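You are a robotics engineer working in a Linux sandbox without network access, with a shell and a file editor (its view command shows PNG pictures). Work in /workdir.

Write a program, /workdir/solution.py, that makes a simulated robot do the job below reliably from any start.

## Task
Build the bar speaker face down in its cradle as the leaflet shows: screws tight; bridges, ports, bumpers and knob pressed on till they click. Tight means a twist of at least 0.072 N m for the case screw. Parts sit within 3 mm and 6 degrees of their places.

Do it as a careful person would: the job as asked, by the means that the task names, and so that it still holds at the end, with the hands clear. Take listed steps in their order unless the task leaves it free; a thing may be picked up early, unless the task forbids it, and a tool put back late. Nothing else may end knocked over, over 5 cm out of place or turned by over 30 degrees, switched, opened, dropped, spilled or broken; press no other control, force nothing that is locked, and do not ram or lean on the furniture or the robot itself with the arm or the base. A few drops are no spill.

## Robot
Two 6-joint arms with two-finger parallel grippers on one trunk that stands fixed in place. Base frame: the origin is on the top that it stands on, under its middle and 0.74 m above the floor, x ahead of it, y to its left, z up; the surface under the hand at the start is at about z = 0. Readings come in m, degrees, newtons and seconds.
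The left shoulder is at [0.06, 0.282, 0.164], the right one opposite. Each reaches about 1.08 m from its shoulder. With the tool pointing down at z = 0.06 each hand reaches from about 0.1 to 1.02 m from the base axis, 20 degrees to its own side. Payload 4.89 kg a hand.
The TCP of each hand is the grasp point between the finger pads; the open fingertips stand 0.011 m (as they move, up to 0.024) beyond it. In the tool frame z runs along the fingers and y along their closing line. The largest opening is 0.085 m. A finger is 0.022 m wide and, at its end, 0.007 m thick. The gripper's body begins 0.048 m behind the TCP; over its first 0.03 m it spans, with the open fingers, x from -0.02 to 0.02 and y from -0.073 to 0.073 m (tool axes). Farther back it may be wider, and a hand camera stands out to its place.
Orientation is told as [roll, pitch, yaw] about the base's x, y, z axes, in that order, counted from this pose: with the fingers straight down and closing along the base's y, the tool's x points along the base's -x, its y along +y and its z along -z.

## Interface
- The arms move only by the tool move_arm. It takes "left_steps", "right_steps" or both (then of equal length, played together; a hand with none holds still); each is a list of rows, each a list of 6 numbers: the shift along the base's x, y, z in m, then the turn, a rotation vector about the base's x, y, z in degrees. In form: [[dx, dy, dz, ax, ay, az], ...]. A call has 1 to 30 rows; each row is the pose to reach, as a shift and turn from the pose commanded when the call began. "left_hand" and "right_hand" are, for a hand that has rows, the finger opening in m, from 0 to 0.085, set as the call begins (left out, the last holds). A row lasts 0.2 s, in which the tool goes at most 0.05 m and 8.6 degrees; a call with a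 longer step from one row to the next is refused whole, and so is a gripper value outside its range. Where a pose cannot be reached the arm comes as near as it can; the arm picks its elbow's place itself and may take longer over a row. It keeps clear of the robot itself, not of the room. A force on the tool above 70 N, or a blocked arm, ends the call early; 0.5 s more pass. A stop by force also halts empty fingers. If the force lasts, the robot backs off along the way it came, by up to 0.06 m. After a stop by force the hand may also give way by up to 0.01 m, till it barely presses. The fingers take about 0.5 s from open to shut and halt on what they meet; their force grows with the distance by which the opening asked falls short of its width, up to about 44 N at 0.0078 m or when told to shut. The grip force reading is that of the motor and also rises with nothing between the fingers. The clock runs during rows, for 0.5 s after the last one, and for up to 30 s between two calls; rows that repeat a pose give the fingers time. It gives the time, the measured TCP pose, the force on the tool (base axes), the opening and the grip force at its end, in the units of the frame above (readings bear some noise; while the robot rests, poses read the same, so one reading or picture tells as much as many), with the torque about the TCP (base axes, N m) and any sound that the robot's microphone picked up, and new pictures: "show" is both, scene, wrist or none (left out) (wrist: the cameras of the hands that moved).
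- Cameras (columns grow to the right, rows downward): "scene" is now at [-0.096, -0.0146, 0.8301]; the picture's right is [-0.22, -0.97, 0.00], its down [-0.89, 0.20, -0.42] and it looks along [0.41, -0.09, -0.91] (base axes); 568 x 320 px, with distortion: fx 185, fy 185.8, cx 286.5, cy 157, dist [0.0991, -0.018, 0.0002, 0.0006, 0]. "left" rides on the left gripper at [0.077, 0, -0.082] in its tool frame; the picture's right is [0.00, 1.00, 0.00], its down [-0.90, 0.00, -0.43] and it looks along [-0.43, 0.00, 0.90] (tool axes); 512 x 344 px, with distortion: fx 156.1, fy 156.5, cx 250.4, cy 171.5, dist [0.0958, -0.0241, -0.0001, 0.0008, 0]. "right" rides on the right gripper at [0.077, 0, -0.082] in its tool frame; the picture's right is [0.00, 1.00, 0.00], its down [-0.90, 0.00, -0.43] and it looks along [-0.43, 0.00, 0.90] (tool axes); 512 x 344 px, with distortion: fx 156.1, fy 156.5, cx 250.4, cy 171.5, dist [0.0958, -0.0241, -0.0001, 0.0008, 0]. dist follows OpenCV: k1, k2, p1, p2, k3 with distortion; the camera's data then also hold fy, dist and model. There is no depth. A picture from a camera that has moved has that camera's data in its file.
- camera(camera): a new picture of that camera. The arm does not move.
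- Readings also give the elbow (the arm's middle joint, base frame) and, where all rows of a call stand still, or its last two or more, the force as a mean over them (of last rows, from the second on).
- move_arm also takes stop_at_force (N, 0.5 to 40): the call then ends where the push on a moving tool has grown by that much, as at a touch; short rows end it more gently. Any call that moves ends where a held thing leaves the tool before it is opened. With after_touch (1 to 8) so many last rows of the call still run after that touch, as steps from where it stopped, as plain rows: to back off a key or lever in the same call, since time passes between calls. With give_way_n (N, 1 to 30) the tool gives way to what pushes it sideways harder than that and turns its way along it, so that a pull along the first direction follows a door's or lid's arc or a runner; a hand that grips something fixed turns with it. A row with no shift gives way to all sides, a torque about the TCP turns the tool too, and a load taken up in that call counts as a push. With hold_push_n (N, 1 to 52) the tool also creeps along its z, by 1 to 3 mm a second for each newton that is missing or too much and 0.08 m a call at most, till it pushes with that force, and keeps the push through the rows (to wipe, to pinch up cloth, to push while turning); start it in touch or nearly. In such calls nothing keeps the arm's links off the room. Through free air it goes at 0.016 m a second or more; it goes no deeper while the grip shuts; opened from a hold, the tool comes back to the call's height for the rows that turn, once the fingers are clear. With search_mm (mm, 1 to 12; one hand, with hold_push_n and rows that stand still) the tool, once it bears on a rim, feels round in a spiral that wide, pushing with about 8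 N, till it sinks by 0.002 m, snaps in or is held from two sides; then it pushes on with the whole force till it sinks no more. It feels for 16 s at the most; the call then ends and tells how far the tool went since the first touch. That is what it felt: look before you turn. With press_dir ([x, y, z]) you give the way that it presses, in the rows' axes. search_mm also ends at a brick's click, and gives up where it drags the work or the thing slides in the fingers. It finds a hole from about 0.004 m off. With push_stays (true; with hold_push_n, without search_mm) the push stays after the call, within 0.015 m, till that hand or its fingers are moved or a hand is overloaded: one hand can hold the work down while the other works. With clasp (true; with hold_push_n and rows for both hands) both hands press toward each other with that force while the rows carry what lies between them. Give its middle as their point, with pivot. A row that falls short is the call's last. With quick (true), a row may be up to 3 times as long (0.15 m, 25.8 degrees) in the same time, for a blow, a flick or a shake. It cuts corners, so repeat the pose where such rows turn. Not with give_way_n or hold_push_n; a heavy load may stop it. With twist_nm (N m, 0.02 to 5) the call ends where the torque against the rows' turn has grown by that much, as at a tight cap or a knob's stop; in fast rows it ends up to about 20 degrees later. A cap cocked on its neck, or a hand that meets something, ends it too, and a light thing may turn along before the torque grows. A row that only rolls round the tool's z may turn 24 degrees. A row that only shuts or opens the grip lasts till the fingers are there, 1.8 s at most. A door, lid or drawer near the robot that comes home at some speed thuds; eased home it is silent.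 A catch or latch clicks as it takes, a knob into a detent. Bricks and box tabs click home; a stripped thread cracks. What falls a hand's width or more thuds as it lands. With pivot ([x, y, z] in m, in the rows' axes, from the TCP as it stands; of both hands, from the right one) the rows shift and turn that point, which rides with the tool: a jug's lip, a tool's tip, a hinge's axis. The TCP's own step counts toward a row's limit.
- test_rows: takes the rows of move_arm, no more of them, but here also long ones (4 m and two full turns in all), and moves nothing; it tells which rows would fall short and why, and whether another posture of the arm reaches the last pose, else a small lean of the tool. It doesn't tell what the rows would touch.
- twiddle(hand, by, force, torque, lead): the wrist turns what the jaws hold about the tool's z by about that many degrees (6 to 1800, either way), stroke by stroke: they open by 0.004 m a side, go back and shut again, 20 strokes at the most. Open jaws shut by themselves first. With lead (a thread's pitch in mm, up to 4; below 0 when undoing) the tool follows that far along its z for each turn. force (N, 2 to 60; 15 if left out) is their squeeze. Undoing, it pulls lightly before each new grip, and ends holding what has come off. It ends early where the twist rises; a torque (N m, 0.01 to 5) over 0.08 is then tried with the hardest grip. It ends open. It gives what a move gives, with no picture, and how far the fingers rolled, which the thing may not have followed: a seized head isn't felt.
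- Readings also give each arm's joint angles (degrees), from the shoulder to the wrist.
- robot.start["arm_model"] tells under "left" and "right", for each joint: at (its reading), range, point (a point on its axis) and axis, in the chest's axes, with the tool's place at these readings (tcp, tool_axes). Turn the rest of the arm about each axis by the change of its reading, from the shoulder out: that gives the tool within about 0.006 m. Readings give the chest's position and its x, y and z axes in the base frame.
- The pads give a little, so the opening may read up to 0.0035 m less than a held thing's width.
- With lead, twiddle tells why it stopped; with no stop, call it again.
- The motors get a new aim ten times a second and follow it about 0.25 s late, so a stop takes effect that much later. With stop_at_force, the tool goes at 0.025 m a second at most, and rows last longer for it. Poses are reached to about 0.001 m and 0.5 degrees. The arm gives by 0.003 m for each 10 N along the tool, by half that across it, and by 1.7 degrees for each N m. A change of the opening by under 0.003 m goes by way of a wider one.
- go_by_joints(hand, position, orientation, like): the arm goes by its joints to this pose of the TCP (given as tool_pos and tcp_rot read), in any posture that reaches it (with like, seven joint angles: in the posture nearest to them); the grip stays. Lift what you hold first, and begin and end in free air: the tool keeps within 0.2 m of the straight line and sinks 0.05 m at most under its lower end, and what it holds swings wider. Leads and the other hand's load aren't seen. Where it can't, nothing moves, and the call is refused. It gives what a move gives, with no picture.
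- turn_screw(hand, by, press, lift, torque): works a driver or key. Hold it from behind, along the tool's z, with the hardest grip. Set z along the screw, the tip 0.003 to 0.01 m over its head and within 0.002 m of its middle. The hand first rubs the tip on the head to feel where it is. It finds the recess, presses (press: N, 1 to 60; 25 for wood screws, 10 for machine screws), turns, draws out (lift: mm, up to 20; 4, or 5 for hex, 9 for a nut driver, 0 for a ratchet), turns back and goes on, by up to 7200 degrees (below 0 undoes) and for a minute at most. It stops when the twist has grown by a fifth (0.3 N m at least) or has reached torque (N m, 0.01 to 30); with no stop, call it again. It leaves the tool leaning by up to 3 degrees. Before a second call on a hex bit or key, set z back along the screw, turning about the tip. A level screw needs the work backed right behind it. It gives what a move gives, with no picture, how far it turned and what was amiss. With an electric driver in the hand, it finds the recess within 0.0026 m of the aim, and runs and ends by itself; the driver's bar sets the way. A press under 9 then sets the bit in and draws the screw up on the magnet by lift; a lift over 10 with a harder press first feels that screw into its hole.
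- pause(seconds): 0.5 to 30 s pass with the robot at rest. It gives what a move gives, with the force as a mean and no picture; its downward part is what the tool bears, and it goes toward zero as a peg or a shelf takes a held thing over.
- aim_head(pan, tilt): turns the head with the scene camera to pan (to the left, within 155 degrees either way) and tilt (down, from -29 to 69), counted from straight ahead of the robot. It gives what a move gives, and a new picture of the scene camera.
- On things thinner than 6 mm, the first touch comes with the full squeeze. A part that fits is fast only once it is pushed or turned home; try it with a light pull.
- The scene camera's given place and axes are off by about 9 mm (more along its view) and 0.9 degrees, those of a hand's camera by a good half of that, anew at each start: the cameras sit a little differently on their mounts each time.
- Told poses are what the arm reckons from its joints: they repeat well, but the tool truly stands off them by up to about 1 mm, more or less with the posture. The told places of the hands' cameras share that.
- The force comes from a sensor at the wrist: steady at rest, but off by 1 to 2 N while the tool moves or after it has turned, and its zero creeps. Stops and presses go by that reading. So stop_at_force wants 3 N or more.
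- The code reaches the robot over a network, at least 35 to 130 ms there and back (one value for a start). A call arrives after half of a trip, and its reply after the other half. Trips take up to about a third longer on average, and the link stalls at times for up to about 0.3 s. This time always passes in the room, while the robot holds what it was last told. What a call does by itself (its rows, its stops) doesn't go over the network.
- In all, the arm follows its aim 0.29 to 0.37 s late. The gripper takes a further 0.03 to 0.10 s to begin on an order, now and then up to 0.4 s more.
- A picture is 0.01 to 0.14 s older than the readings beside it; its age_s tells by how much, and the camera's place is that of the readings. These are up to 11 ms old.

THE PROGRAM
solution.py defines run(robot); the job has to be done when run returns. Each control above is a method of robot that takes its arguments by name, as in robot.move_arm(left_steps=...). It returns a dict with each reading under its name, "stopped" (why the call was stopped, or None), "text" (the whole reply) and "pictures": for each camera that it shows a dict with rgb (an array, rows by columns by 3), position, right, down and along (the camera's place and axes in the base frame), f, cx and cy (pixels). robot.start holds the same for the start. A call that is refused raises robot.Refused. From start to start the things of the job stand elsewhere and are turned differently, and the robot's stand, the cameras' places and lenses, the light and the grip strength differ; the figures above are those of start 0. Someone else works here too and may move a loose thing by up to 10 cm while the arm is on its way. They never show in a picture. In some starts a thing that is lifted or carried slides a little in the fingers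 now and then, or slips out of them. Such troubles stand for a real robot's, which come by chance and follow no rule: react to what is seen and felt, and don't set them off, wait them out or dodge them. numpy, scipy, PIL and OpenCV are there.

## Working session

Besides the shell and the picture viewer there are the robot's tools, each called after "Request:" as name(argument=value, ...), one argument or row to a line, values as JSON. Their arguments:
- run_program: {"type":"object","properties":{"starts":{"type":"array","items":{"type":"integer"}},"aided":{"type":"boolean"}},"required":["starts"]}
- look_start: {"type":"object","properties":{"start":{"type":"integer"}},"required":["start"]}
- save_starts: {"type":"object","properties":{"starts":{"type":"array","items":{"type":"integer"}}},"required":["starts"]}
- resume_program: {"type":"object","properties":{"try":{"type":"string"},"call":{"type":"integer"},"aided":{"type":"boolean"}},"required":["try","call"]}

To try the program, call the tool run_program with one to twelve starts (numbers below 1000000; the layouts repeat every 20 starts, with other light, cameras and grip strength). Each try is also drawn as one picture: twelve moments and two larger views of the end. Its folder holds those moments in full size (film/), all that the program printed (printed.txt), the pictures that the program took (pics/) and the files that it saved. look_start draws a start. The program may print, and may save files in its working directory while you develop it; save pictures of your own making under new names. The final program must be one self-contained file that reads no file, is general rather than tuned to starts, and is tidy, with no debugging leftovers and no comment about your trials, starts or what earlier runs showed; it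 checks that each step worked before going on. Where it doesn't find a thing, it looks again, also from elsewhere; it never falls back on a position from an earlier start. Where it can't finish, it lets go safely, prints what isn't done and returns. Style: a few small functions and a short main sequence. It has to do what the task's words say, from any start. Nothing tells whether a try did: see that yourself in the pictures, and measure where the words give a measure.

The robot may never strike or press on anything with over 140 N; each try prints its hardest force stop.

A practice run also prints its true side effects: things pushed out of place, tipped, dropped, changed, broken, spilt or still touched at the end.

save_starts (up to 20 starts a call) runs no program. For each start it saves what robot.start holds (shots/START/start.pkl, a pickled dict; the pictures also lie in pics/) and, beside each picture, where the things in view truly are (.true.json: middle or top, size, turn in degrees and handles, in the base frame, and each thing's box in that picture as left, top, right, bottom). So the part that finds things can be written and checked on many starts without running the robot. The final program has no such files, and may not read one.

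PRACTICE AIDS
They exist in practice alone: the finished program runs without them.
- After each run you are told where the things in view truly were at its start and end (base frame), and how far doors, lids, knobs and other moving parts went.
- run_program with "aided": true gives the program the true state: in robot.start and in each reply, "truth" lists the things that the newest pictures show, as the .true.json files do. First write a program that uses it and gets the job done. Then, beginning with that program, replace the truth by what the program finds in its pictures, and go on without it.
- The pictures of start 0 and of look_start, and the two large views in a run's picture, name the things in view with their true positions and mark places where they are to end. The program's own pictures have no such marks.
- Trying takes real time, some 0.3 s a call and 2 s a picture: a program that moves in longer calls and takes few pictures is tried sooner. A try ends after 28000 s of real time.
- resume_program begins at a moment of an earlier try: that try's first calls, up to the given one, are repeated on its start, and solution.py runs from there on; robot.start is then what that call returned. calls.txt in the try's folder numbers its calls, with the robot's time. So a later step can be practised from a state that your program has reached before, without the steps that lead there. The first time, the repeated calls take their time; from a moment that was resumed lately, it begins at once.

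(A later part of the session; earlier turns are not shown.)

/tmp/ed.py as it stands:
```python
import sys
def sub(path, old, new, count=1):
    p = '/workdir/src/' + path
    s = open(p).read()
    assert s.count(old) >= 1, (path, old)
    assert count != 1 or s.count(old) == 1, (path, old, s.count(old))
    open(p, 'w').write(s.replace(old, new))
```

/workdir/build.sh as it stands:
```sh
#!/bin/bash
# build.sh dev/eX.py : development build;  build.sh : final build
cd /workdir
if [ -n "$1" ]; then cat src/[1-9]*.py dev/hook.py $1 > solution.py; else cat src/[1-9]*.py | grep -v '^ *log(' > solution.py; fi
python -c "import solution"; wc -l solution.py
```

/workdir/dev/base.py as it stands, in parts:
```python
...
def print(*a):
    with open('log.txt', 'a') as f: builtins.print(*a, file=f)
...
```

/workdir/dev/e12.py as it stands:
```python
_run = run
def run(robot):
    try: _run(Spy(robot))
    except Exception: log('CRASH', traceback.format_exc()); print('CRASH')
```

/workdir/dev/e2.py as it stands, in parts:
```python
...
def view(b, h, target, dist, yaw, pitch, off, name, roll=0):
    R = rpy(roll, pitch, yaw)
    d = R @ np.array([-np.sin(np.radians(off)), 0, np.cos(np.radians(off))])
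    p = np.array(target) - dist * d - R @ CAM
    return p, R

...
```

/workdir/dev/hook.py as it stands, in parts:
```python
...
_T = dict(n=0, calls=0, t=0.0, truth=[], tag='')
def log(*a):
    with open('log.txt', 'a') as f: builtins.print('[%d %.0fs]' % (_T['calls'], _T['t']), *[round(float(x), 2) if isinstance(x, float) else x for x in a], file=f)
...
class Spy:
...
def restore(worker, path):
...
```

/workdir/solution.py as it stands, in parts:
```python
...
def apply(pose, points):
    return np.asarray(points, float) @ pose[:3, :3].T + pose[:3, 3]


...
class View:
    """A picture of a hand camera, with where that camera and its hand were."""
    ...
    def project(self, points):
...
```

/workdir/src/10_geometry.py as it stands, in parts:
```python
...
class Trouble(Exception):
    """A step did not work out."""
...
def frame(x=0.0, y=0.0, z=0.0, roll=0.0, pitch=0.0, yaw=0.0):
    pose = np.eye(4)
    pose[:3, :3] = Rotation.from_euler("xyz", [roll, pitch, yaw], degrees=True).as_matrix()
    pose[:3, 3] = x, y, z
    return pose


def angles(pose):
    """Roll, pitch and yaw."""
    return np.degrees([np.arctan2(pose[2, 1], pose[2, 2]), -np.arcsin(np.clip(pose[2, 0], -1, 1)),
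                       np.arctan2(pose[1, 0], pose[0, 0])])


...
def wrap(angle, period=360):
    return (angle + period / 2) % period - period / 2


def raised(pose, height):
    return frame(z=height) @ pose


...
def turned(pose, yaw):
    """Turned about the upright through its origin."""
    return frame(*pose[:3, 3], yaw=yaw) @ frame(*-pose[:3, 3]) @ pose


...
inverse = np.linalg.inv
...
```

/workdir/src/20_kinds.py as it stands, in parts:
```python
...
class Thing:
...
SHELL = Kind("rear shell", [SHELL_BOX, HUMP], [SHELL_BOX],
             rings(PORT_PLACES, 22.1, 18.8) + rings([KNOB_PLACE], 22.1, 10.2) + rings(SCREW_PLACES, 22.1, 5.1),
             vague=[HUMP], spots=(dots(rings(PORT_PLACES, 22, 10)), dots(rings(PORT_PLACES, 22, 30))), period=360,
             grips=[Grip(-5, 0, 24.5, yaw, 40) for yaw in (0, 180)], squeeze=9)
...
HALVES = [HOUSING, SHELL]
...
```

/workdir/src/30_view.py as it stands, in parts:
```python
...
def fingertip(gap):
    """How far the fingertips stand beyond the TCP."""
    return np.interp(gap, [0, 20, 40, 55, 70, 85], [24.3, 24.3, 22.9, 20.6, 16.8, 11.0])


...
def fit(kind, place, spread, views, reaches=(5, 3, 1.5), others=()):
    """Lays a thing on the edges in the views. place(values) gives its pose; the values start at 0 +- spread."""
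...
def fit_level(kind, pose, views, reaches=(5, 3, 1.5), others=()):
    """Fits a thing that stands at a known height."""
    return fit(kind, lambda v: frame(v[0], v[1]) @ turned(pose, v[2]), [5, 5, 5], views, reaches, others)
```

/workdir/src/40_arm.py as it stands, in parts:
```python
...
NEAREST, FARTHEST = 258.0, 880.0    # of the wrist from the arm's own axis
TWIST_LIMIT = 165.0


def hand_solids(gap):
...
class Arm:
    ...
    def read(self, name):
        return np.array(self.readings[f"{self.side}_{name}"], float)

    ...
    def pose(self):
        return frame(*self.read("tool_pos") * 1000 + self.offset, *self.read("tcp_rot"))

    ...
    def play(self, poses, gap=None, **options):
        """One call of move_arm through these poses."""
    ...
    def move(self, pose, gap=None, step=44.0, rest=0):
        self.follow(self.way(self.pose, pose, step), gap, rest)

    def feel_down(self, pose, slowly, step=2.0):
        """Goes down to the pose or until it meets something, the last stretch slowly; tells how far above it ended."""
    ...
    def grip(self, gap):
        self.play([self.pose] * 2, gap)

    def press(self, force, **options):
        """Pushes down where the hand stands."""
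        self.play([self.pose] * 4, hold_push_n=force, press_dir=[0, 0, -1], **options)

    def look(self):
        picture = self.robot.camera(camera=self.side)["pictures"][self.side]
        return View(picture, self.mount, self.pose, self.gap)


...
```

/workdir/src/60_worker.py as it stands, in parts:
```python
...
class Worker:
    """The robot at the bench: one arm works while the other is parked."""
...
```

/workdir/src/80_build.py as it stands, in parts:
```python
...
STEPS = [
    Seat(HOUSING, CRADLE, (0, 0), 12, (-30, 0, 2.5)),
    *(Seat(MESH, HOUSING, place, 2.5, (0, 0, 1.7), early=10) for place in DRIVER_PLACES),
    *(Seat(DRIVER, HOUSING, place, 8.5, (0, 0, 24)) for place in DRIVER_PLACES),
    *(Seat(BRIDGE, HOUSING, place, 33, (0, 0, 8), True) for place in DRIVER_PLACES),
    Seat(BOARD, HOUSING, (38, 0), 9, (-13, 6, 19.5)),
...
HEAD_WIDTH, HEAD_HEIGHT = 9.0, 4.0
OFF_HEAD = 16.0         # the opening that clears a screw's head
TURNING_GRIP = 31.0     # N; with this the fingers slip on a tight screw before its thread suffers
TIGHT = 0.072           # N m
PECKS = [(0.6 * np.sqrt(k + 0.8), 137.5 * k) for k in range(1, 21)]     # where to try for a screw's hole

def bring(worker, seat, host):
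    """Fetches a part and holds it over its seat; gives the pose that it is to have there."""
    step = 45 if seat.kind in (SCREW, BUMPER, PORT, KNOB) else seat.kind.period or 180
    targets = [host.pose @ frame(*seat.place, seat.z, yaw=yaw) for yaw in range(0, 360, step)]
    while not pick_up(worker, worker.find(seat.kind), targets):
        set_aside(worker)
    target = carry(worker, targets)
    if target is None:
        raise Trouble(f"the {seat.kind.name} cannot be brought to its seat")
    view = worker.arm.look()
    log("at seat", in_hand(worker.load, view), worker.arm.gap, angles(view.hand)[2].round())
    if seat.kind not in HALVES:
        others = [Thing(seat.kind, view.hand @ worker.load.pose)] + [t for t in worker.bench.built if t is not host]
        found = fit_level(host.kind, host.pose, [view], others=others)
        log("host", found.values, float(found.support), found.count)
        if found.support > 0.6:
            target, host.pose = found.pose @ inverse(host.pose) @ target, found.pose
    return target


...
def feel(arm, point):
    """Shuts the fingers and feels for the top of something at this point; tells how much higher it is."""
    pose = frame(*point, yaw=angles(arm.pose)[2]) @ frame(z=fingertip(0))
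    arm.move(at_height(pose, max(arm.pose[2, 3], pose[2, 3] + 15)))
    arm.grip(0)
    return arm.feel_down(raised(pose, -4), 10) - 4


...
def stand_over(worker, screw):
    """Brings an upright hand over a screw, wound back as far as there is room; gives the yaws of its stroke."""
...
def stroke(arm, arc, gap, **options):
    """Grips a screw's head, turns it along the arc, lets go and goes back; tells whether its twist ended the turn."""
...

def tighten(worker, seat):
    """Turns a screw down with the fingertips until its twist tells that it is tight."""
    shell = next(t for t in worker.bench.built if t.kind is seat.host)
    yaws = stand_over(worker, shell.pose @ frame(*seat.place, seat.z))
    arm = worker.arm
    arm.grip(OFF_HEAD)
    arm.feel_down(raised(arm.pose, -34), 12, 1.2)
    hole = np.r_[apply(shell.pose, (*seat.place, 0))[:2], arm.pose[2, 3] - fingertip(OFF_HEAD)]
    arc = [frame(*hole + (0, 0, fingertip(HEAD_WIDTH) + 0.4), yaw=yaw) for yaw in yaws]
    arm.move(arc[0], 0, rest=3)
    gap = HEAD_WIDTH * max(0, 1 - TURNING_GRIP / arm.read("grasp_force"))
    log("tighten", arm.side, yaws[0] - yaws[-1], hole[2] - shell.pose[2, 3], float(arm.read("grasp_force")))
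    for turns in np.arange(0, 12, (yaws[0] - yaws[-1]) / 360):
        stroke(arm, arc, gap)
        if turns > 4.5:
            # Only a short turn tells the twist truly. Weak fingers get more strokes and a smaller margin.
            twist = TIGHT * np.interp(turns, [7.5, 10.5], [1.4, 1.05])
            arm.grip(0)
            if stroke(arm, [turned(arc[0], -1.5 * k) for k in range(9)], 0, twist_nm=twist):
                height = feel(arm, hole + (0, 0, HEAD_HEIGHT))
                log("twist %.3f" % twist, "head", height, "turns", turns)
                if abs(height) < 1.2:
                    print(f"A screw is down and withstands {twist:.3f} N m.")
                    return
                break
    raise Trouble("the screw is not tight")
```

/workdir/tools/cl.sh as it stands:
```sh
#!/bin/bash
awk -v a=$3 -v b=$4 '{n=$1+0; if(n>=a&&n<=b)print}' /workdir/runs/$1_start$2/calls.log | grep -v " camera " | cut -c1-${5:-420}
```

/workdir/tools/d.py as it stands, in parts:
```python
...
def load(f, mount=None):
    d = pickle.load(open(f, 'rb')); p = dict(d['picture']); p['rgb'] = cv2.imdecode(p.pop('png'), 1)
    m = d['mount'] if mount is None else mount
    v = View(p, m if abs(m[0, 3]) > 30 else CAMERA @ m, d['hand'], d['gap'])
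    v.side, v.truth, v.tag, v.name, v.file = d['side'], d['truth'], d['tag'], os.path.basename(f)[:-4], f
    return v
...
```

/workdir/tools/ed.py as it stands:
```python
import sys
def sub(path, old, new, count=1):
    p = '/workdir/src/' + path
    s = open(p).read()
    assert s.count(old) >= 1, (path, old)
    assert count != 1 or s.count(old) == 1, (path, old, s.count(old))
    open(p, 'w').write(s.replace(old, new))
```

```bash
cd /workdir && ls v pics | head -80; python - <<'E'
import json,glob
f=sorted(glob.glob('shots/2/pics/*.true.json')+glob.glob('shots/2/*.true.json'))
print(f)
for x in f:
    d=json.load(open(x))
    d=d if isinstance(d,list) else d.get('things',d)
    for t in d:
        if 'screw' in t['name']: print({k:v for k,v in t.items() if k!='box'})
E
```

```text
pics:

v:
a.png
b.png
['shots/2/pics/000_left.true.json', 'shots/2/pics/000_right.true.json', 'shots/2/pics/000_scene.true.json']
{'name': 'cross screwdriver', 'centre': [0.343, -0.552, 0.015], 'size': [0.204, 0.034, 0.031], 'yaw': 13.0, 'tilt': 0, 'foot_top_z': [0.0, 0.031], 'handles': [[0.288, -0.565, 0.015]]}
{'name': 'cross screwdriver', 'centre': [0.343, -0.552, 0.015], 'size': [0.204, 0.034, 0.031], 'yaw': 13.0, 'tilt': 0, 'foot_top_z': [0.0, 0.031], 'handles': [[0.288, -0.565, 0.015]]}
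{'name': 'cross screwdriver', 'centre': [0.343, -0.552, 0.015], 'size': [0.204, 0.034, 0.031], 'yaw': 13.0, 'tilt': 0, 'foot_top_z': [0.0, 0.031], 'handles': [[0.288, -0.565, 0.015]]}
```

```bash
cd /workdir && python - <<'E'
import pickle,glob,numpy as np,cv2
import solution as S
best=[]
st=pickle.load(open('runs/021_start2/state_100.pk','rb'))
lp=st['tall'][0][1]
for f in sorted(glob.glob('runs/021_start2/v*.pkl')):
    d=pickle.load(open(f,'rb')); p=d['picture']; p['rgb']=cv2.imdecode(p['png'],1)
    v=S.View(p,d['mount'],d['hand'],d['gap'])
    c=S.apply(lp,[(-210,39,265),(210,39,265),(210,-96,0),(-210,-96,0)])
    px=v.project(c)
    if (px>-20).all() and (px[:,0]<532).all() and (px[:,1]<360).all(): best.append((cv2.contourArea(np.float32(px)),f,px,p['rgb']))
best.sort(key=lambda b:-b[0]); print([(int(b[0]),b[1]) for b in best[:3]])
_,_,px,rgb=best[0]
M=cv2.getPerspectiveTransform(np.float32(px),np.float32([(0,0),(840,0),(840,594),(0,594)]))
cv2.imwrite('v/leaf.png',cv2.warpPerspective(rgb,M,(840,594),flags=cv2.INTER_CUBIC)[...,::-1])
E
ls runs | head -30 | tr '\n' ' '; ls runs/001*/ runs/002*/ | head -40
```

```text
[(44053, 'runs/021_start2/v0056.pkl'), (43693, 'runs/021_start2/v0013.pkl')]
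002_start1 003_start0 004_start0 005_start0 006_start0 006_start20 006_start40 007_start40 008_start0 008_start1 008_start12 008_start14 008_start19 008_start2 008_start3 008_start4 008_start5 008_start6 008_start7 008_start9 009_start12 009_start2 010_start0 010_start1 010_start22 010_start3 010_start4 010_start5 010_start6 010_start7 runs/002_start1/:ls: cannot access 'runs/001*/': No such file or directory
```

View /workdir/v/leaf.png

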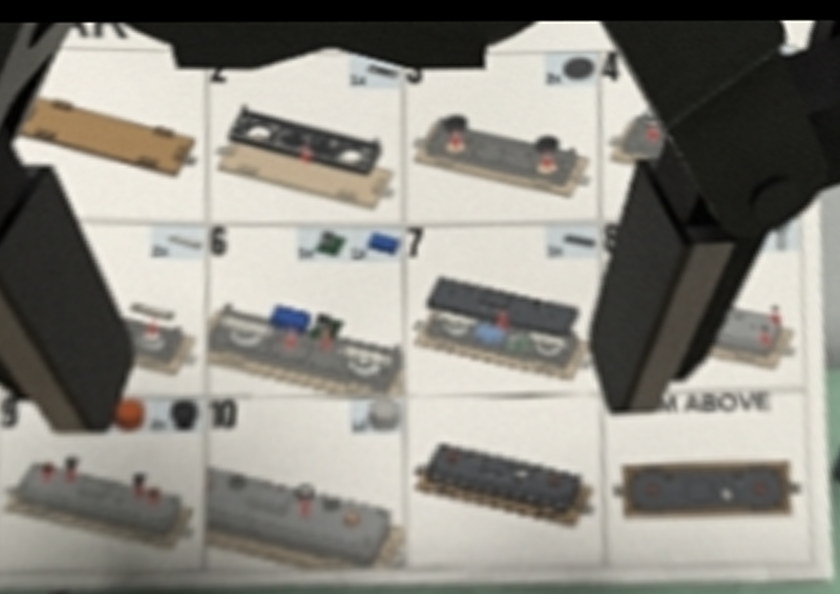

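```bash
cd /workdir && cat > dev/e19.py <<'E'

def seen(arm):
    arm.look()
    return [t['yaw'] for t in _T['truth'] if t['name'] == 'case screw' and t['centre'][2] > 0.04]
def screw_truth(arm):
    p = arm.pose; arm.move(raised(p, 10)); arm.move(raised(p, 25) @ frame(x=15), 16); y = seen(arm); arm.move(raised(p, 10))
    return y
def run(robot):
    try:
        worker = Worker(Spy(robot)); d = restore(worker, STATE); seat = STEPS[d['step']]
        shell = next(t for t in worker.bench.built if t.kind is seat.host)
        yaws = stand_over(worker, shell.pose @ frame(*seat.place, seat.z))
        arm = worker.arm
        arm.grip(16)
        arm.feel_down(raised(arm.pose, -34), 12, 1.2)
        hole = np.r_[apply(shell.pose, (*seat.place, 0))[:2], arm.pose[2, 3]]
        arc = [frame(*hole + (0, 0, 0.4), yaw=yaw) for yaw in yaws]
        side = arc[5]; top = raised(side, 3.6)
        def turn(thr, step=1.5, n=25, **kw):
            p = arm.pose
            r = arm.play([turned(p, -step * k) for k in range(1, n + 1)], twist_nm=thr, **kw)
            return '%.3f:%s/%.1f' % (thr, ('STOP' if 'torque' in r['stopped'] else r['stopped'][30:60]) if r['stopped'] else '-', wrap(angles(p)[2] - angles(arm.pose)[2])) + ''.join(re.findall('heard.*', r['text']))
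        def pinch(thr, **kw):
            arm.move(raised(side, 8), 16); arm.move(side); arm.grip(0); arm.grip(0); o = turn(thr, **kw); arm.grip(16)
            y = screw_truth(arm); log('pinch', o, y); return y[0]
        def push(force, thr, **kw):
            arm.move(raised(top, 5)); arm.grip(0)
            arm.move(raised(top, 1)); arm.play([arm.pose] * 8, hold_push_n=force, press_dir=[0, 0, -1]); o = turn(thr, hold_push_n=force, press_dir=[0, 0, -1], **kw)
            log('push', force, o, arm.read('moment')[2], screw_truth(arm))
        def steps(step, n):
            arm.move(raised(side, 8), 16); arm.move(side); m0 = arm.read('moment')[2]; arm.grip(0); arm.grip(0); out = []
            for k in range(n):
                arm.play([turned(arm.pose, -step)])
                f = arm.read('wrist_force') @ arm.pose[:3, :3]
                out.append('%.0f:%s:%.2f:%.0f,%.0f' % (wrap(angles(side)[2] - angles(arm.pose)[2]), ''.join('%.0f' % y for y in seen(arm)), arm.read('moment')[2], f[0], f[1]))
            arm.grip(16); log('steps', m0, ' '.join(out), seen(arm), screw_truth(arm))
        arm.move(arc[0])
        for i in range(6): stroke(arm, arc, 3)
        arm.move(raised(arm.pose, 12))
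        for i in range(3): y = pinch(0.3, step=3, n=27)
        steps(5, 6); steps(4, 12); steps(3, 14); steps(3, 10)
        for i in range(3): push(50, 0.3, n=30, step=2)
        steps(3, 10)
        for i in range(3): push(50, 0.3, n=12, step=15)
        steps(3, 10); steps(-3, 20)
    except Exception: log('CRASH', traceback.format_exc())
STATE='/workdir/runs/018_start0/state_502.pk'
E
./build.sh dev/e19.py
```

```text
1479 solution.py
```

Request:
resume_program(
  try="018_start0",
  call=502,
  aided=true,
)

```text
start 0: the program ran to its end; ended at 1185 s after 343 calls; force stops 0; side effects: none; picture: runs/024_start0/film.png
truly, at the start (base frame, m): front housing middle [0.426, -0.1, 0.022], turned -91.0 degrees; steel mesh disc middle [0.181, -0.08, 0.003], turned -77.0 degrees; bar driver middle [0.211, 0.206, 0.012], turned 142.0 degrees; steel mesh disc middle [0.036, 0.235, 0.003], turned 91.0 degrees; bar driver middle [0.12, 0.016, 0.012], turned 86.0 degrees; blue cell pack middle [0.461, 0.122, 0.01], turned -80.0 degrees; sound board middle [0.351, 0.448, 0.024], turned -8.0 degrees; rear shell middle [0.424, -0.383, 0.019], turned 0.0 degrees; driver bridge middle [0.288, 0.344, 0.004], turned 59.0 degrees; driver bridge middle [0.584, 0.211, 0.004], turned -16.0 degrees; bass port middle [0.161, 0.093, 0.011], turned 3.0 degrees; rubber bumper middle [0.505, 0.244, 0.006], turned 114.0 degrees; bass port middle [0.31, 0.165, 0.011], turned 58.0 degrees; rubber bumper middle [0.381, 0.138, 0.006], turned 153.0 degrees; ribbed knob middle [0.404, 0.338, 0.008], turned 106.0 degrees; leaflet middle [0.623, -0.089, 0.133], turned -88.0 degrees
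truly, at the end (base frame, m): front housing middle [0.29, -0.081, 0.034], turned -90.0 degrees; blue cell pack middle [0.291, -0.052, 0.025], turned -90.0 degrees; rear shell middle [0.29, -0.082, 0.055], turned -90.0 degrees; case screw middle [0.256, 0.079, 0.052], turned -144.0 degrees; bass port middle [0.161, 0.093, 0.011], turned 3.0 degrees; bass port middle [0.31, 0.165, 0.011], turned 58.0 degrees; rubber bumper middle [0.381, 0.138, 0.006], turned 153.0 degrees; ribbed knob middle [0.404, 0.338, 0.008], turned 106.0 degrees; leaflet middle [0.623, -0.089, 0.133], turned -88.0 degrees
```

```bash
cd /workdir && cat runs/024_start0/log.txt
```

```text
[537 870s] pinch 0.300:-/80.5 [160.0]
[547 888s] pinch 0.300:-/81.0 [78.0]
[557 906s] pinch 0.300:-/81.1 [-4.0]
[579 924s] steps 0.01 5:-9:0.00:0,3 10:-14:0.02:1,3 15:-18:0.01:0,2 20:-24:0.02:-1,5 25:-29:0.01:-1,5 30:-33:0.01:-0,4 [-33.0] [-33.0]
[613 948s] steps 0.0 4:-37:0.01:-0,3 8:-41:0.00:0,5 12:-45:0.00:-0,5 16:-49:0.00:-0,5 20:-52:0.02:-0,5 24:-56:0.01:-0,4 28:-60:0.03:-0,5 32:-64:0.00:-0,4 36:-68:0.01:-1,4 40:-72:0.02:-0,4 44:-76:0.01:-1,4 48:-80:0.02:-1,4 [-80.0] [-80.0]
[651 975s] steps 0.01 3:-83:0.03:0,3 6:-86:0.02:-0,3 9:-89:0.02:-4,3 12:-92:0.03:-3,3 15:-95:0.03:-0,2 18:-97:0.03:-0,2 21:-101:0.04:0,2 24:-104:0.05:0,2 27:-106:0.05:0,2 30:-110:0.03:-0,2 33:-112:0.05:0,2 36:-115:0.05:-0,2 39:-118:0.05:0,1 42:-121:0.05:-1,4 [-121.0] [-121.0]
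[681 997s] steps 0.0 3:-123:0.01:-3,3 6:-123:0.06:-2,3 9:-126:0.05:-3,3 12:-128:0.09:-3,3 15:-130:0.07:0,3 18:-131:0.09:-2,2 21:-133:0.11:0,2 24:-135:0.10:0,2 27:-135:0.10:1,2 30:-136:0.10:-3,4 [-136.0] [-136.0]
[690 1015s] push 50 0.300:-/59.2 0.12 [-140.0]
[699 1033s] push 50 0.300:-/59.6 0.12 [-142.0]
[708 1051s] push 50 0.300:-/59.6 0.12 [-143.0]
[738 1074s] steps 0.01 3:-145:0.09:1,3 6:-145:0.11:-1,3 9:-146:0.09:-3,5 12:-146:0.09:-0,5 15:-146:0.07:-2,4 18:-146:0.05:-0,5 21:-146:0.05:-3,4 24:-146:0.06:-0,4 27:-146:0.09:-1,7 30:-146:0.13:-1,7 [-146.0] [-146.0]
[747 1089s] push 50 0.300:-/179.7 0.14 [-148.0]
[756 1107s] push 50 0.300:-/179.6 0.14 [-149.0]
[765 1125s] push 50 0.300:-/179.5 0.17 [-150.0]
[795 1150s] steps 0.01 3:-151:0.13:-1,3 6:-151:0.13:0,3 9:-151:0.11:-1,2 12:-152:0.08:-0,2 15:-152:0.09:-1,2 18:-152:0.07:-3,2 21:-152:0.05:0,2 24:-152:0.04:0,2 27:-152:0.05:0,2 30:-152:0.07:0,4 [-152.0] [-152.0]
[845 1185s] steps 0.01 -3:-151:-0.06:1,3 -6:-151:-0.06:1,2 -9:-150:-0.08:1,2 -12:-150:-0.08:1,3 -15:-149:-0.08:1,3 -18:-149:-0.07:1,3 -21:-149:-0.04:-0,0 -24:-148:-0.07:-1,1 -27:-148:-0.06:-1,1 -30:-148:-0.05:-0,1 -33:-147:-0.06:-0,1 -36:-147:-0.07:-0,1 -39:-146:-0.07:-0,1 -42:-146:-0.07:1,1 -45:-146:-0.06:0,1 -48:-145:-0.05:-0,2 -51:-145:-0.05:0,2 -54:-145:-0.03:0,2 -57:-145:-0.02:0,2 -60:-144:-0.01:1,2 [-144.0] [-144.0]
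```

```bash
cd /workdir && python - <<'E'
import re,glob,collections,numpy as np
D=collections.defaultdict(list)
for f in sorted(glob.glob('runs/*/calls.log')):
    prev=None
    for l in open(f):
        m=re.search(r'\|M\[(.*?)\]',l); F=re.search(r'\|F\[(.*?)\]',l)
        if not m: continue
        mz=float(m.group(1).split(',')[2]); fz=float(F.group(1).split(',')[2])
        if 'hold_push' in l and 'twist' not in l and fz>20: D[f.split('/')[1],l.split()[2]].append((round(fz),mz))
for k,v in D.items(): print(k,v[:14])
E
tools/cl.sh 024 0 682 687 330; tools/cl.sh 022 5 475 497 260
```

```text
('011_start1', 'l') [(44, -0.01)]
('011_start4', 'l') [(25, 0.01), (44, 0.06)]
('011_start5', 'l') [(44, 0.0)]
('012_start0', 'l') [(28, 0.01), (23, 0.03), (34, 0.03), (50, 0.03)]
('012_start0', 'r') [(23, 0.01), (36, 0.05), (50, 0.05), (27, 0.0), (35, -0.01), (51, -0.02)]
('012_start1', 'l') [(27, 0.01), (35, 0.0), (49, 0.0), (24, 0.02), (35, 0.04), (49, 0.04)]
('012_start1', 'r') [(26, 0.0), (35, 0.0), (50, -0.01)]
('012_start2', 'l') [(25, 0.01), (35, 0.01), (49, 0.01)]
('012_start7', 'l') [(23, -0.01), (35, -0.01), (49, 0.0), (25, 0.0), (33, 0.02), (49, 0.05)]
('021_start5', 'l') [(30, 0.0), (49, 0.03), (29, 0.12), (48, 0.07), (29, 0.06), (48, 0.12), (31, 0.05), (49, -0.05), (28, 0.02), (47, 0.06)]
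('022_start5', 'r') [(24, 0.0), (25, 0.0), (26, 0.0), (24, 0.01), (49, -0.02), (49, -0.01), (50, -0.01), (52, -0.01), (49, -0.01)]
('023_start0', 'r') [(51, -0.01), (49, 0.02), (52, 0.0), (50, -0.01), (50, 0.02), (48, 0.03), (48, 0.05), (48, 0.04), (51, 0.04), (50, 0.03), (50, 0.04)]
('024_start0', 'r') [(48, 0.01), (48, 0.01), (49, 0.03), (51, 0.02), (50, 0.03), (50, 0.02)]
682 998.4 r  push<run {'steps': 4} [0.2579,0.0782,0.0925]|[-0.1,-0.2,88.8]|F[-0.4,0.2,-0.8]|M[-0.03,-0.07,0.01]|gap0.0164|G0.0
683 999.8 r  grip<push {'steps': 2, 'hand': 0.0} [0.2579,0.0782,0.0925]|[-0.1,-0.1,88.8]|F[-0.2,-0.2,-0.4]|mean force: [-0.34,-0.02,-0.4]|M[0.02,-0.04,0.01]|gap0.0|G31.3
684 1000.8 r  push<run {'steps': 1} [0.2571,0.0788,0.0885]|[-0.1,-0.2,88.8]|F[0.0,-0.2,0.1]|M[0.03,-0.01,0.01]|gap0.0|G31.3
685 1003.2 r  push<run {'steps': 8, 'hold_push_n': 50, 'press_dir': [0, 0, -1]} [0.2568,0.0788,0.0861]|[-0.2,-0.2,88.8]|F[-7.5,-12.3,48.1]|mean force: [-5.97,-9.76,37.94]|M[-0.2,0.18,0.01]|gap0.0|G34.0
686 1011.2 r  turn<push {'steps': 30, 'twist_nm': 0.3, 'hold_push_n': 50, 'press_dir': [0, 0, -1]} [0.2592,0.0802,0.086]|[0.0,-0.4,29.6]|F[1.5,-6.6,50.9]|M[-0.47,0.56,0.12]|gap0.0|G34.0
687 1012.2 r  screw_truth<push {'steps': 1} [0.259,0.08,0.0862]|[0.1,-0.9,29.1]|F[5.2,-0.4,25.8]|M[-0.31,0.45,0.07]|gap0.0|G34.1
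475 769.1 r  push<run {'steps': 1} [0.2545,0.1305,0.0874]|[0.0,-0.4,51.8]|F[0.3,0.4,0.4]|M[-0.06,0.04,0.0]|gap0.0|G21.5
476 771.4 r  push<run {'steps': 8, 'hold_push_n': 50, 'press_dir': [0, 0, -1]} [0.2546,0.1305,0.0852]|[-0.1,-0.7,51.9]|F[-7.3,-12.6,49.3]|mean force: [-5.75,-10.04,37.9]|M[-0.26,0.1,-0.02]|gap0.0|G16.7
477 772.2 r  turn<push {'steps': 8, 'twist_nm': 0.06, 'hold_push_n': 50, 'press_dir': [0, 0, -1]} [0.2547,0.1307,0.0856]|[-0.1,-0.3,51.5]|F[-0.6,-0.4,2.9]|M[0.0,-0.05,0.0]|gap0.0|G17.3|stopped in row 2 (right hand): the torque grew by the amount asked; the com
478 773.1 r  push<run {'steps': 1} [0.2547,0.1305,0.0926]|[0.0,-0.3,51.6]|F[0.2,-0.7,0.3]|M[0.1,0.02,-0.01]|gap0.0|G21.5
479 774.1 r  push<run {'steps': 1} [0.2544,0.1306,0.0874]|[0.0,-0.3,51.6]|F[0.4,0.0,0.9]|M[-0.01,0.06,0.0]|gap0.0|G21.6
480 776.4 r  push<run {'steps': 8, 'hold_push_n': 50, 'press_dir': [0, 0, -1]} [0.2546,0.1308,0.0853]|[-0.1,-0.5,51.6]|F[-7.2,-12.7,48.9]|mean force: [-5.63,-9.87,37.93]|M[-0.28,0.15,-0.01]|gap0.0|G16.8
481 777.3 r  turn<push {'steps': 8, 'twist_nm': 0.08, 'hold_push_n': 50, 'press_dir': [0, 0, -1]} [0.2547,0.131,0.0858]|[-0.1,-0.2,51.3]|F[-0.3,-0.8,3.2]|M[0.02,0.02,-0.01]|gap0.0|G16.9|stopped in row 3 (right hand): the torque grew by the amount asked; the co
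482 778.3 r  push<run {'steps': 1} [0.2548,0.1308,0.0927]|[-0.1,-0.4,51.3]|F[-0.2,-0.1,0.2]|M[0.0,-0.03,-0.01]|gap0.0|G22.2
483 779.2 r  push<run {'steps': 1} [0.2549,0.1299,0.0871]|[0.3,-0.1,51.8]|F[-0.1,0.3,0.6]|M[-0.05,-0.01,0.0]|gap0.0|G21.4
484 781.5 r  push<run {'steps': 8, 'hold_push_n': 50, 'press_dir': [0, 0, -1]} [0.2547,0.1304,0.0853]|[-0.1,0.1,51.8]|F[-7.7,-12.8,49.8]|mean force: [-5.78,-9.9,38.3]|M[-0.29,0.08,-0.01]|gap0.0|G17.2
485 782.4 r  turn<push {'steps': 8, 'twist_nm': 0.1, 'hold_push_n': 50, 'press_dir': [0, 0, -1]} [0.2548,0.1304,0.0858]|[-0.1,-0.1,51.5]|F[-0.4,-0.4,3.0]|M[-0.03,-0.03,-0.01]|gap0.0|G17.0|stopped in row 2 (right hand): the torque grew by the amount asked; the 
486 783.3 r  push<run {'steps': 1} [0.2548,0.1302,0.0926]|[-0.1,-0.1,51.5]|F[-0.2,0.0,-0.1]|M[0.0,-0.02,0.0]|gap0.0|G21.7
487 784.2 r  push<run {'steps': 1} [0.2549,0.1305,0.0875]|[-0.1,-0.1,51.5]|F[0.3,-0.1,0.1]|M[0.0,0.05,0.01]|gap0.0|G21.1
488 786.5 r  push<run {'steps': 8, 'hold_push_n': 50, 'press_dir': [0, 0, -1]} [0.2548,0.1304,0.0851]|[-0.2,-0.3,51.5]|F[-7.9,-13.7,52.1]|mean force: [-5.97,-10.25,38.49]|M[-0.29,0.13,-0.01]|gap0.0|G16.7
489 787.5 r  turn<push {'steps': 8, 'twist_nm': 0.12, 'hold_push_n': 50, 'press_dir': [0, 0, -1]} [0.2551,0.1306,0.0856]|[0.2,-0.3,50.9]|F[0.2,-0.5,2.7]|M[-0.02,0.05,-0.01]|gap0.0|G17.0|stopped in row 3 (right hand): the torque grew by the amount asked; the co
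490 788.4 r  push<run {'steps': 1} [0.2549,0.1305,0.0927]|[0.2,-0.3,51.0]|F[0.0,0.5,0.3]|M[-0.08,0.02,-0.01]|gap0.0|G22.2
491 789.4 r  push<run {'steps': 1} [0.2549,0.1305,0.0868]|[-0.1,0.2,51.5]|F[0.2,-0.5,0.8]|M[0.06,0.03,0.02]|gap0.0|G21.4
492 791.7 r  push<run {'steps': 8, 'hold_push_n': 50, 'press_dir': [0, 0, -1]} [0.2551,0.1307,0.0852]|[-0.2,-0.1,51.5]|F[-7.5,-13.0,49.2]|mean force: [-5.83,-10.11,38.16]|M[-0.29,0.13,-0.01]|gap0.0|G17.5
493 792.9 r  turn<push {'steps': 8, 'twist_nm': 0.14, 'hold_push_n': 50, 'press_dir': [0, 0, -1]} [0.2552,0.1308,0.0857]|[0.0,-0.2,49.4]|F[-0.3,-0.9,3.2]|M[-0.01,0.01,-0.01]|gap0.0|G16.7|stopped in row 3 (right hand): the torque grew by the amount asked; the c
494 793.8 r  push<run {'steps': 1} [0.255,0.1307,0.0931]|[0.0,-0.2,49.5]|F[-0.3,-0.4,0.1]|M[0.04,-0.03,-0.01]|gap0.0|G22.0
495 794.8 r  screw_truth<push {'steps': 1} [0.255,0.1304,0.1028]|[0.0,-0.2,49.5]|F[-0.3,-0.2,0.0]|M[0.02,-0.05,0.0]|gap0.0|G22.0
496 795.7 r  screw_truth<push {'steps': 1, 'hand': 0.016} [0.2649,0.142,0.1183]|[0.0,-0.2,49.5]|F[0.6,-0.2,0.1]|M[0.01,0.08,-0.02]|gap0.016|G0.1
```

```bash
cd /workdir && cat > tools/p.py <<'E'
from ed import sub
f='80_build.py'
sub(f,'''    if seat.kind not in HALVES:
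        others = [Thing(seat.kind, view.hand @ worker.load.pose)] + [t for t in worker.bench.built if t is not host]
        found = fit_level(host.kind, host.pose, [view], others=others)
        log("host", found.values, float(found.support), found.count)
        if found.support > 0.6:
            target, host.pose = found.pose @ inverse(host.pose) @ target, found.pose
    return target
''','''    if host.kind is SHELL:
        others = [Thing(seat.kind, view.hand @ worker.load.pose)] + [t for t in worker.bench.built if t is not host]
        found = fit(SHELL, lambda v: host.pose @ frame(v[0], v[1], yaw=v[2]), [1.5, 1.5, 0.4], [view], (4, 2.5, 1.5), others)
        log("host", found.values, float(found.support), found.count)
        if found.support > 0.6:
            return found.pose @ inverse(host.pose) @ target
    return target
''')
s=open('/workdir/src/'+f).read()
a=s.index('def tighten(')
s=s[:a]+'''def run_down(arm, arc):
    """Turns a screw with the fingertips until its head meets the shell."""
    arm.move(arc[0], 0, rest=5)
    gap = HEAD_WIDTH * max(0, 1 - TURNING_GRIP / max(1, arm.read("grasp_force")))
    log("run down", arm.side, len(arc), float(arm.read("grasp_force")))
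    for turns in np.arange(0, 8.5, (arm.twist(arc[0]) - arm.twist(arc[-1])) / 360):
        stroke(arm, arc, gap)
        if turns > 4.5:
            arm.grip(0)
            if stroke(arm, [turned(arc[0], -1.5 * k) for k in range(9)], 0, twist_nm=0.6 * TIGHT):
                log("down after", turns)
                return


def bear_and_turn(arm, head):
    """Pushes on a screw's head with the shut fingers and turns till they slip; tells the twist that is left."""
    arm.move(raised(head, 1))
    arm.press(BEARING_PUSH)
    arc = [turned(arm.pose, -6 * k) for k in range(20)]
    stopped = arm.play(arc, hold_push_n=BEARING_PUSH, press_dir=DOWN, twist_nm=TOO_TIGHT)["stopped"]
    twist = arm.read("moment")[2]
    arm.move(raised(arm.pose, 25))
    log("bear", twist, arm.read("moment")[2], stopped and stopped[:60])
    return TOO_TIGHT if stopped and "torque" in stopped else twist - arm.read("moment")[2]


def tighten(worker, seat):
    """Tightens the screw that was set in last."""
    screw = worker.bench.built[-1].pose
    yaws = stand_over(worker, screw)
    arm = worker.arm
    arm.grip(OFF_HEAD)
    arm.feel_down(raised(arm.pose, -34), 12, 1.2)
    hole = np.r_[screw[:2, 3], arm.pose[2, 3] - fingertip(OFF_HEAD)]
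    run_down(arm, [frame(*hole + (0, 0, fingertip(HEAD_WIDTH) + 0.4), yaw=yaw) for yaw in yaws])
    height = feel(arm, hole + (0, 0, HEAD_HEIGHT))
    log("head", height)
    if abs(height) < 1.5:
        head, twists = arm.pose, []
        for _ in range(8):
            twists.append(bear_and_turn(arm, head))
            if len(twists) > 1 and min(twists[-2:]) > TIGHT:
                log("twist", np.round(twists, 2))
                print(f"A screw is down and withstands {twists[-1]:.2f} N m.")
                return
    raise Trouble(f"the {seat.kind.name} is not tight")


'''
open('/workdir/src/'+f,'w').write(s)
sub(f,'''TIGHT = 0.072           # N m
''','''BEARING_PUSH = 50.0     # N; and so they do with this push on its head
TIGHT, TOO_TIGHT = 0.072, 0.18      # N m
''')
sub('40_arm.py','press_dir=[0, 0, -1]','press_dir=DOWN')
sub('40_arm.py','TWIST_LIMIT = 165.0\n','TWIST_LIMIT = 165.0\nDOWN = [0, 0, -1]\n')
E
cd tools && python p.py && cd .. && tail -5 src/80_build.py | cat -A | tail -4; head -3 src/90_main.py; ./build.sh dev/e12.py; df -h /workdir | tail -1; du -sh runs
```

```text
                return$
    raise Trouble(f"the {seat.kind.name} is not tight")$
$
$
# ---------------------------------------------------------------- the job

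def insist(worker, step, seat, attempts=7):
1458 solution.py
/dev/vda        252G  3.2G   79G   4% /
1.7G	runs
```

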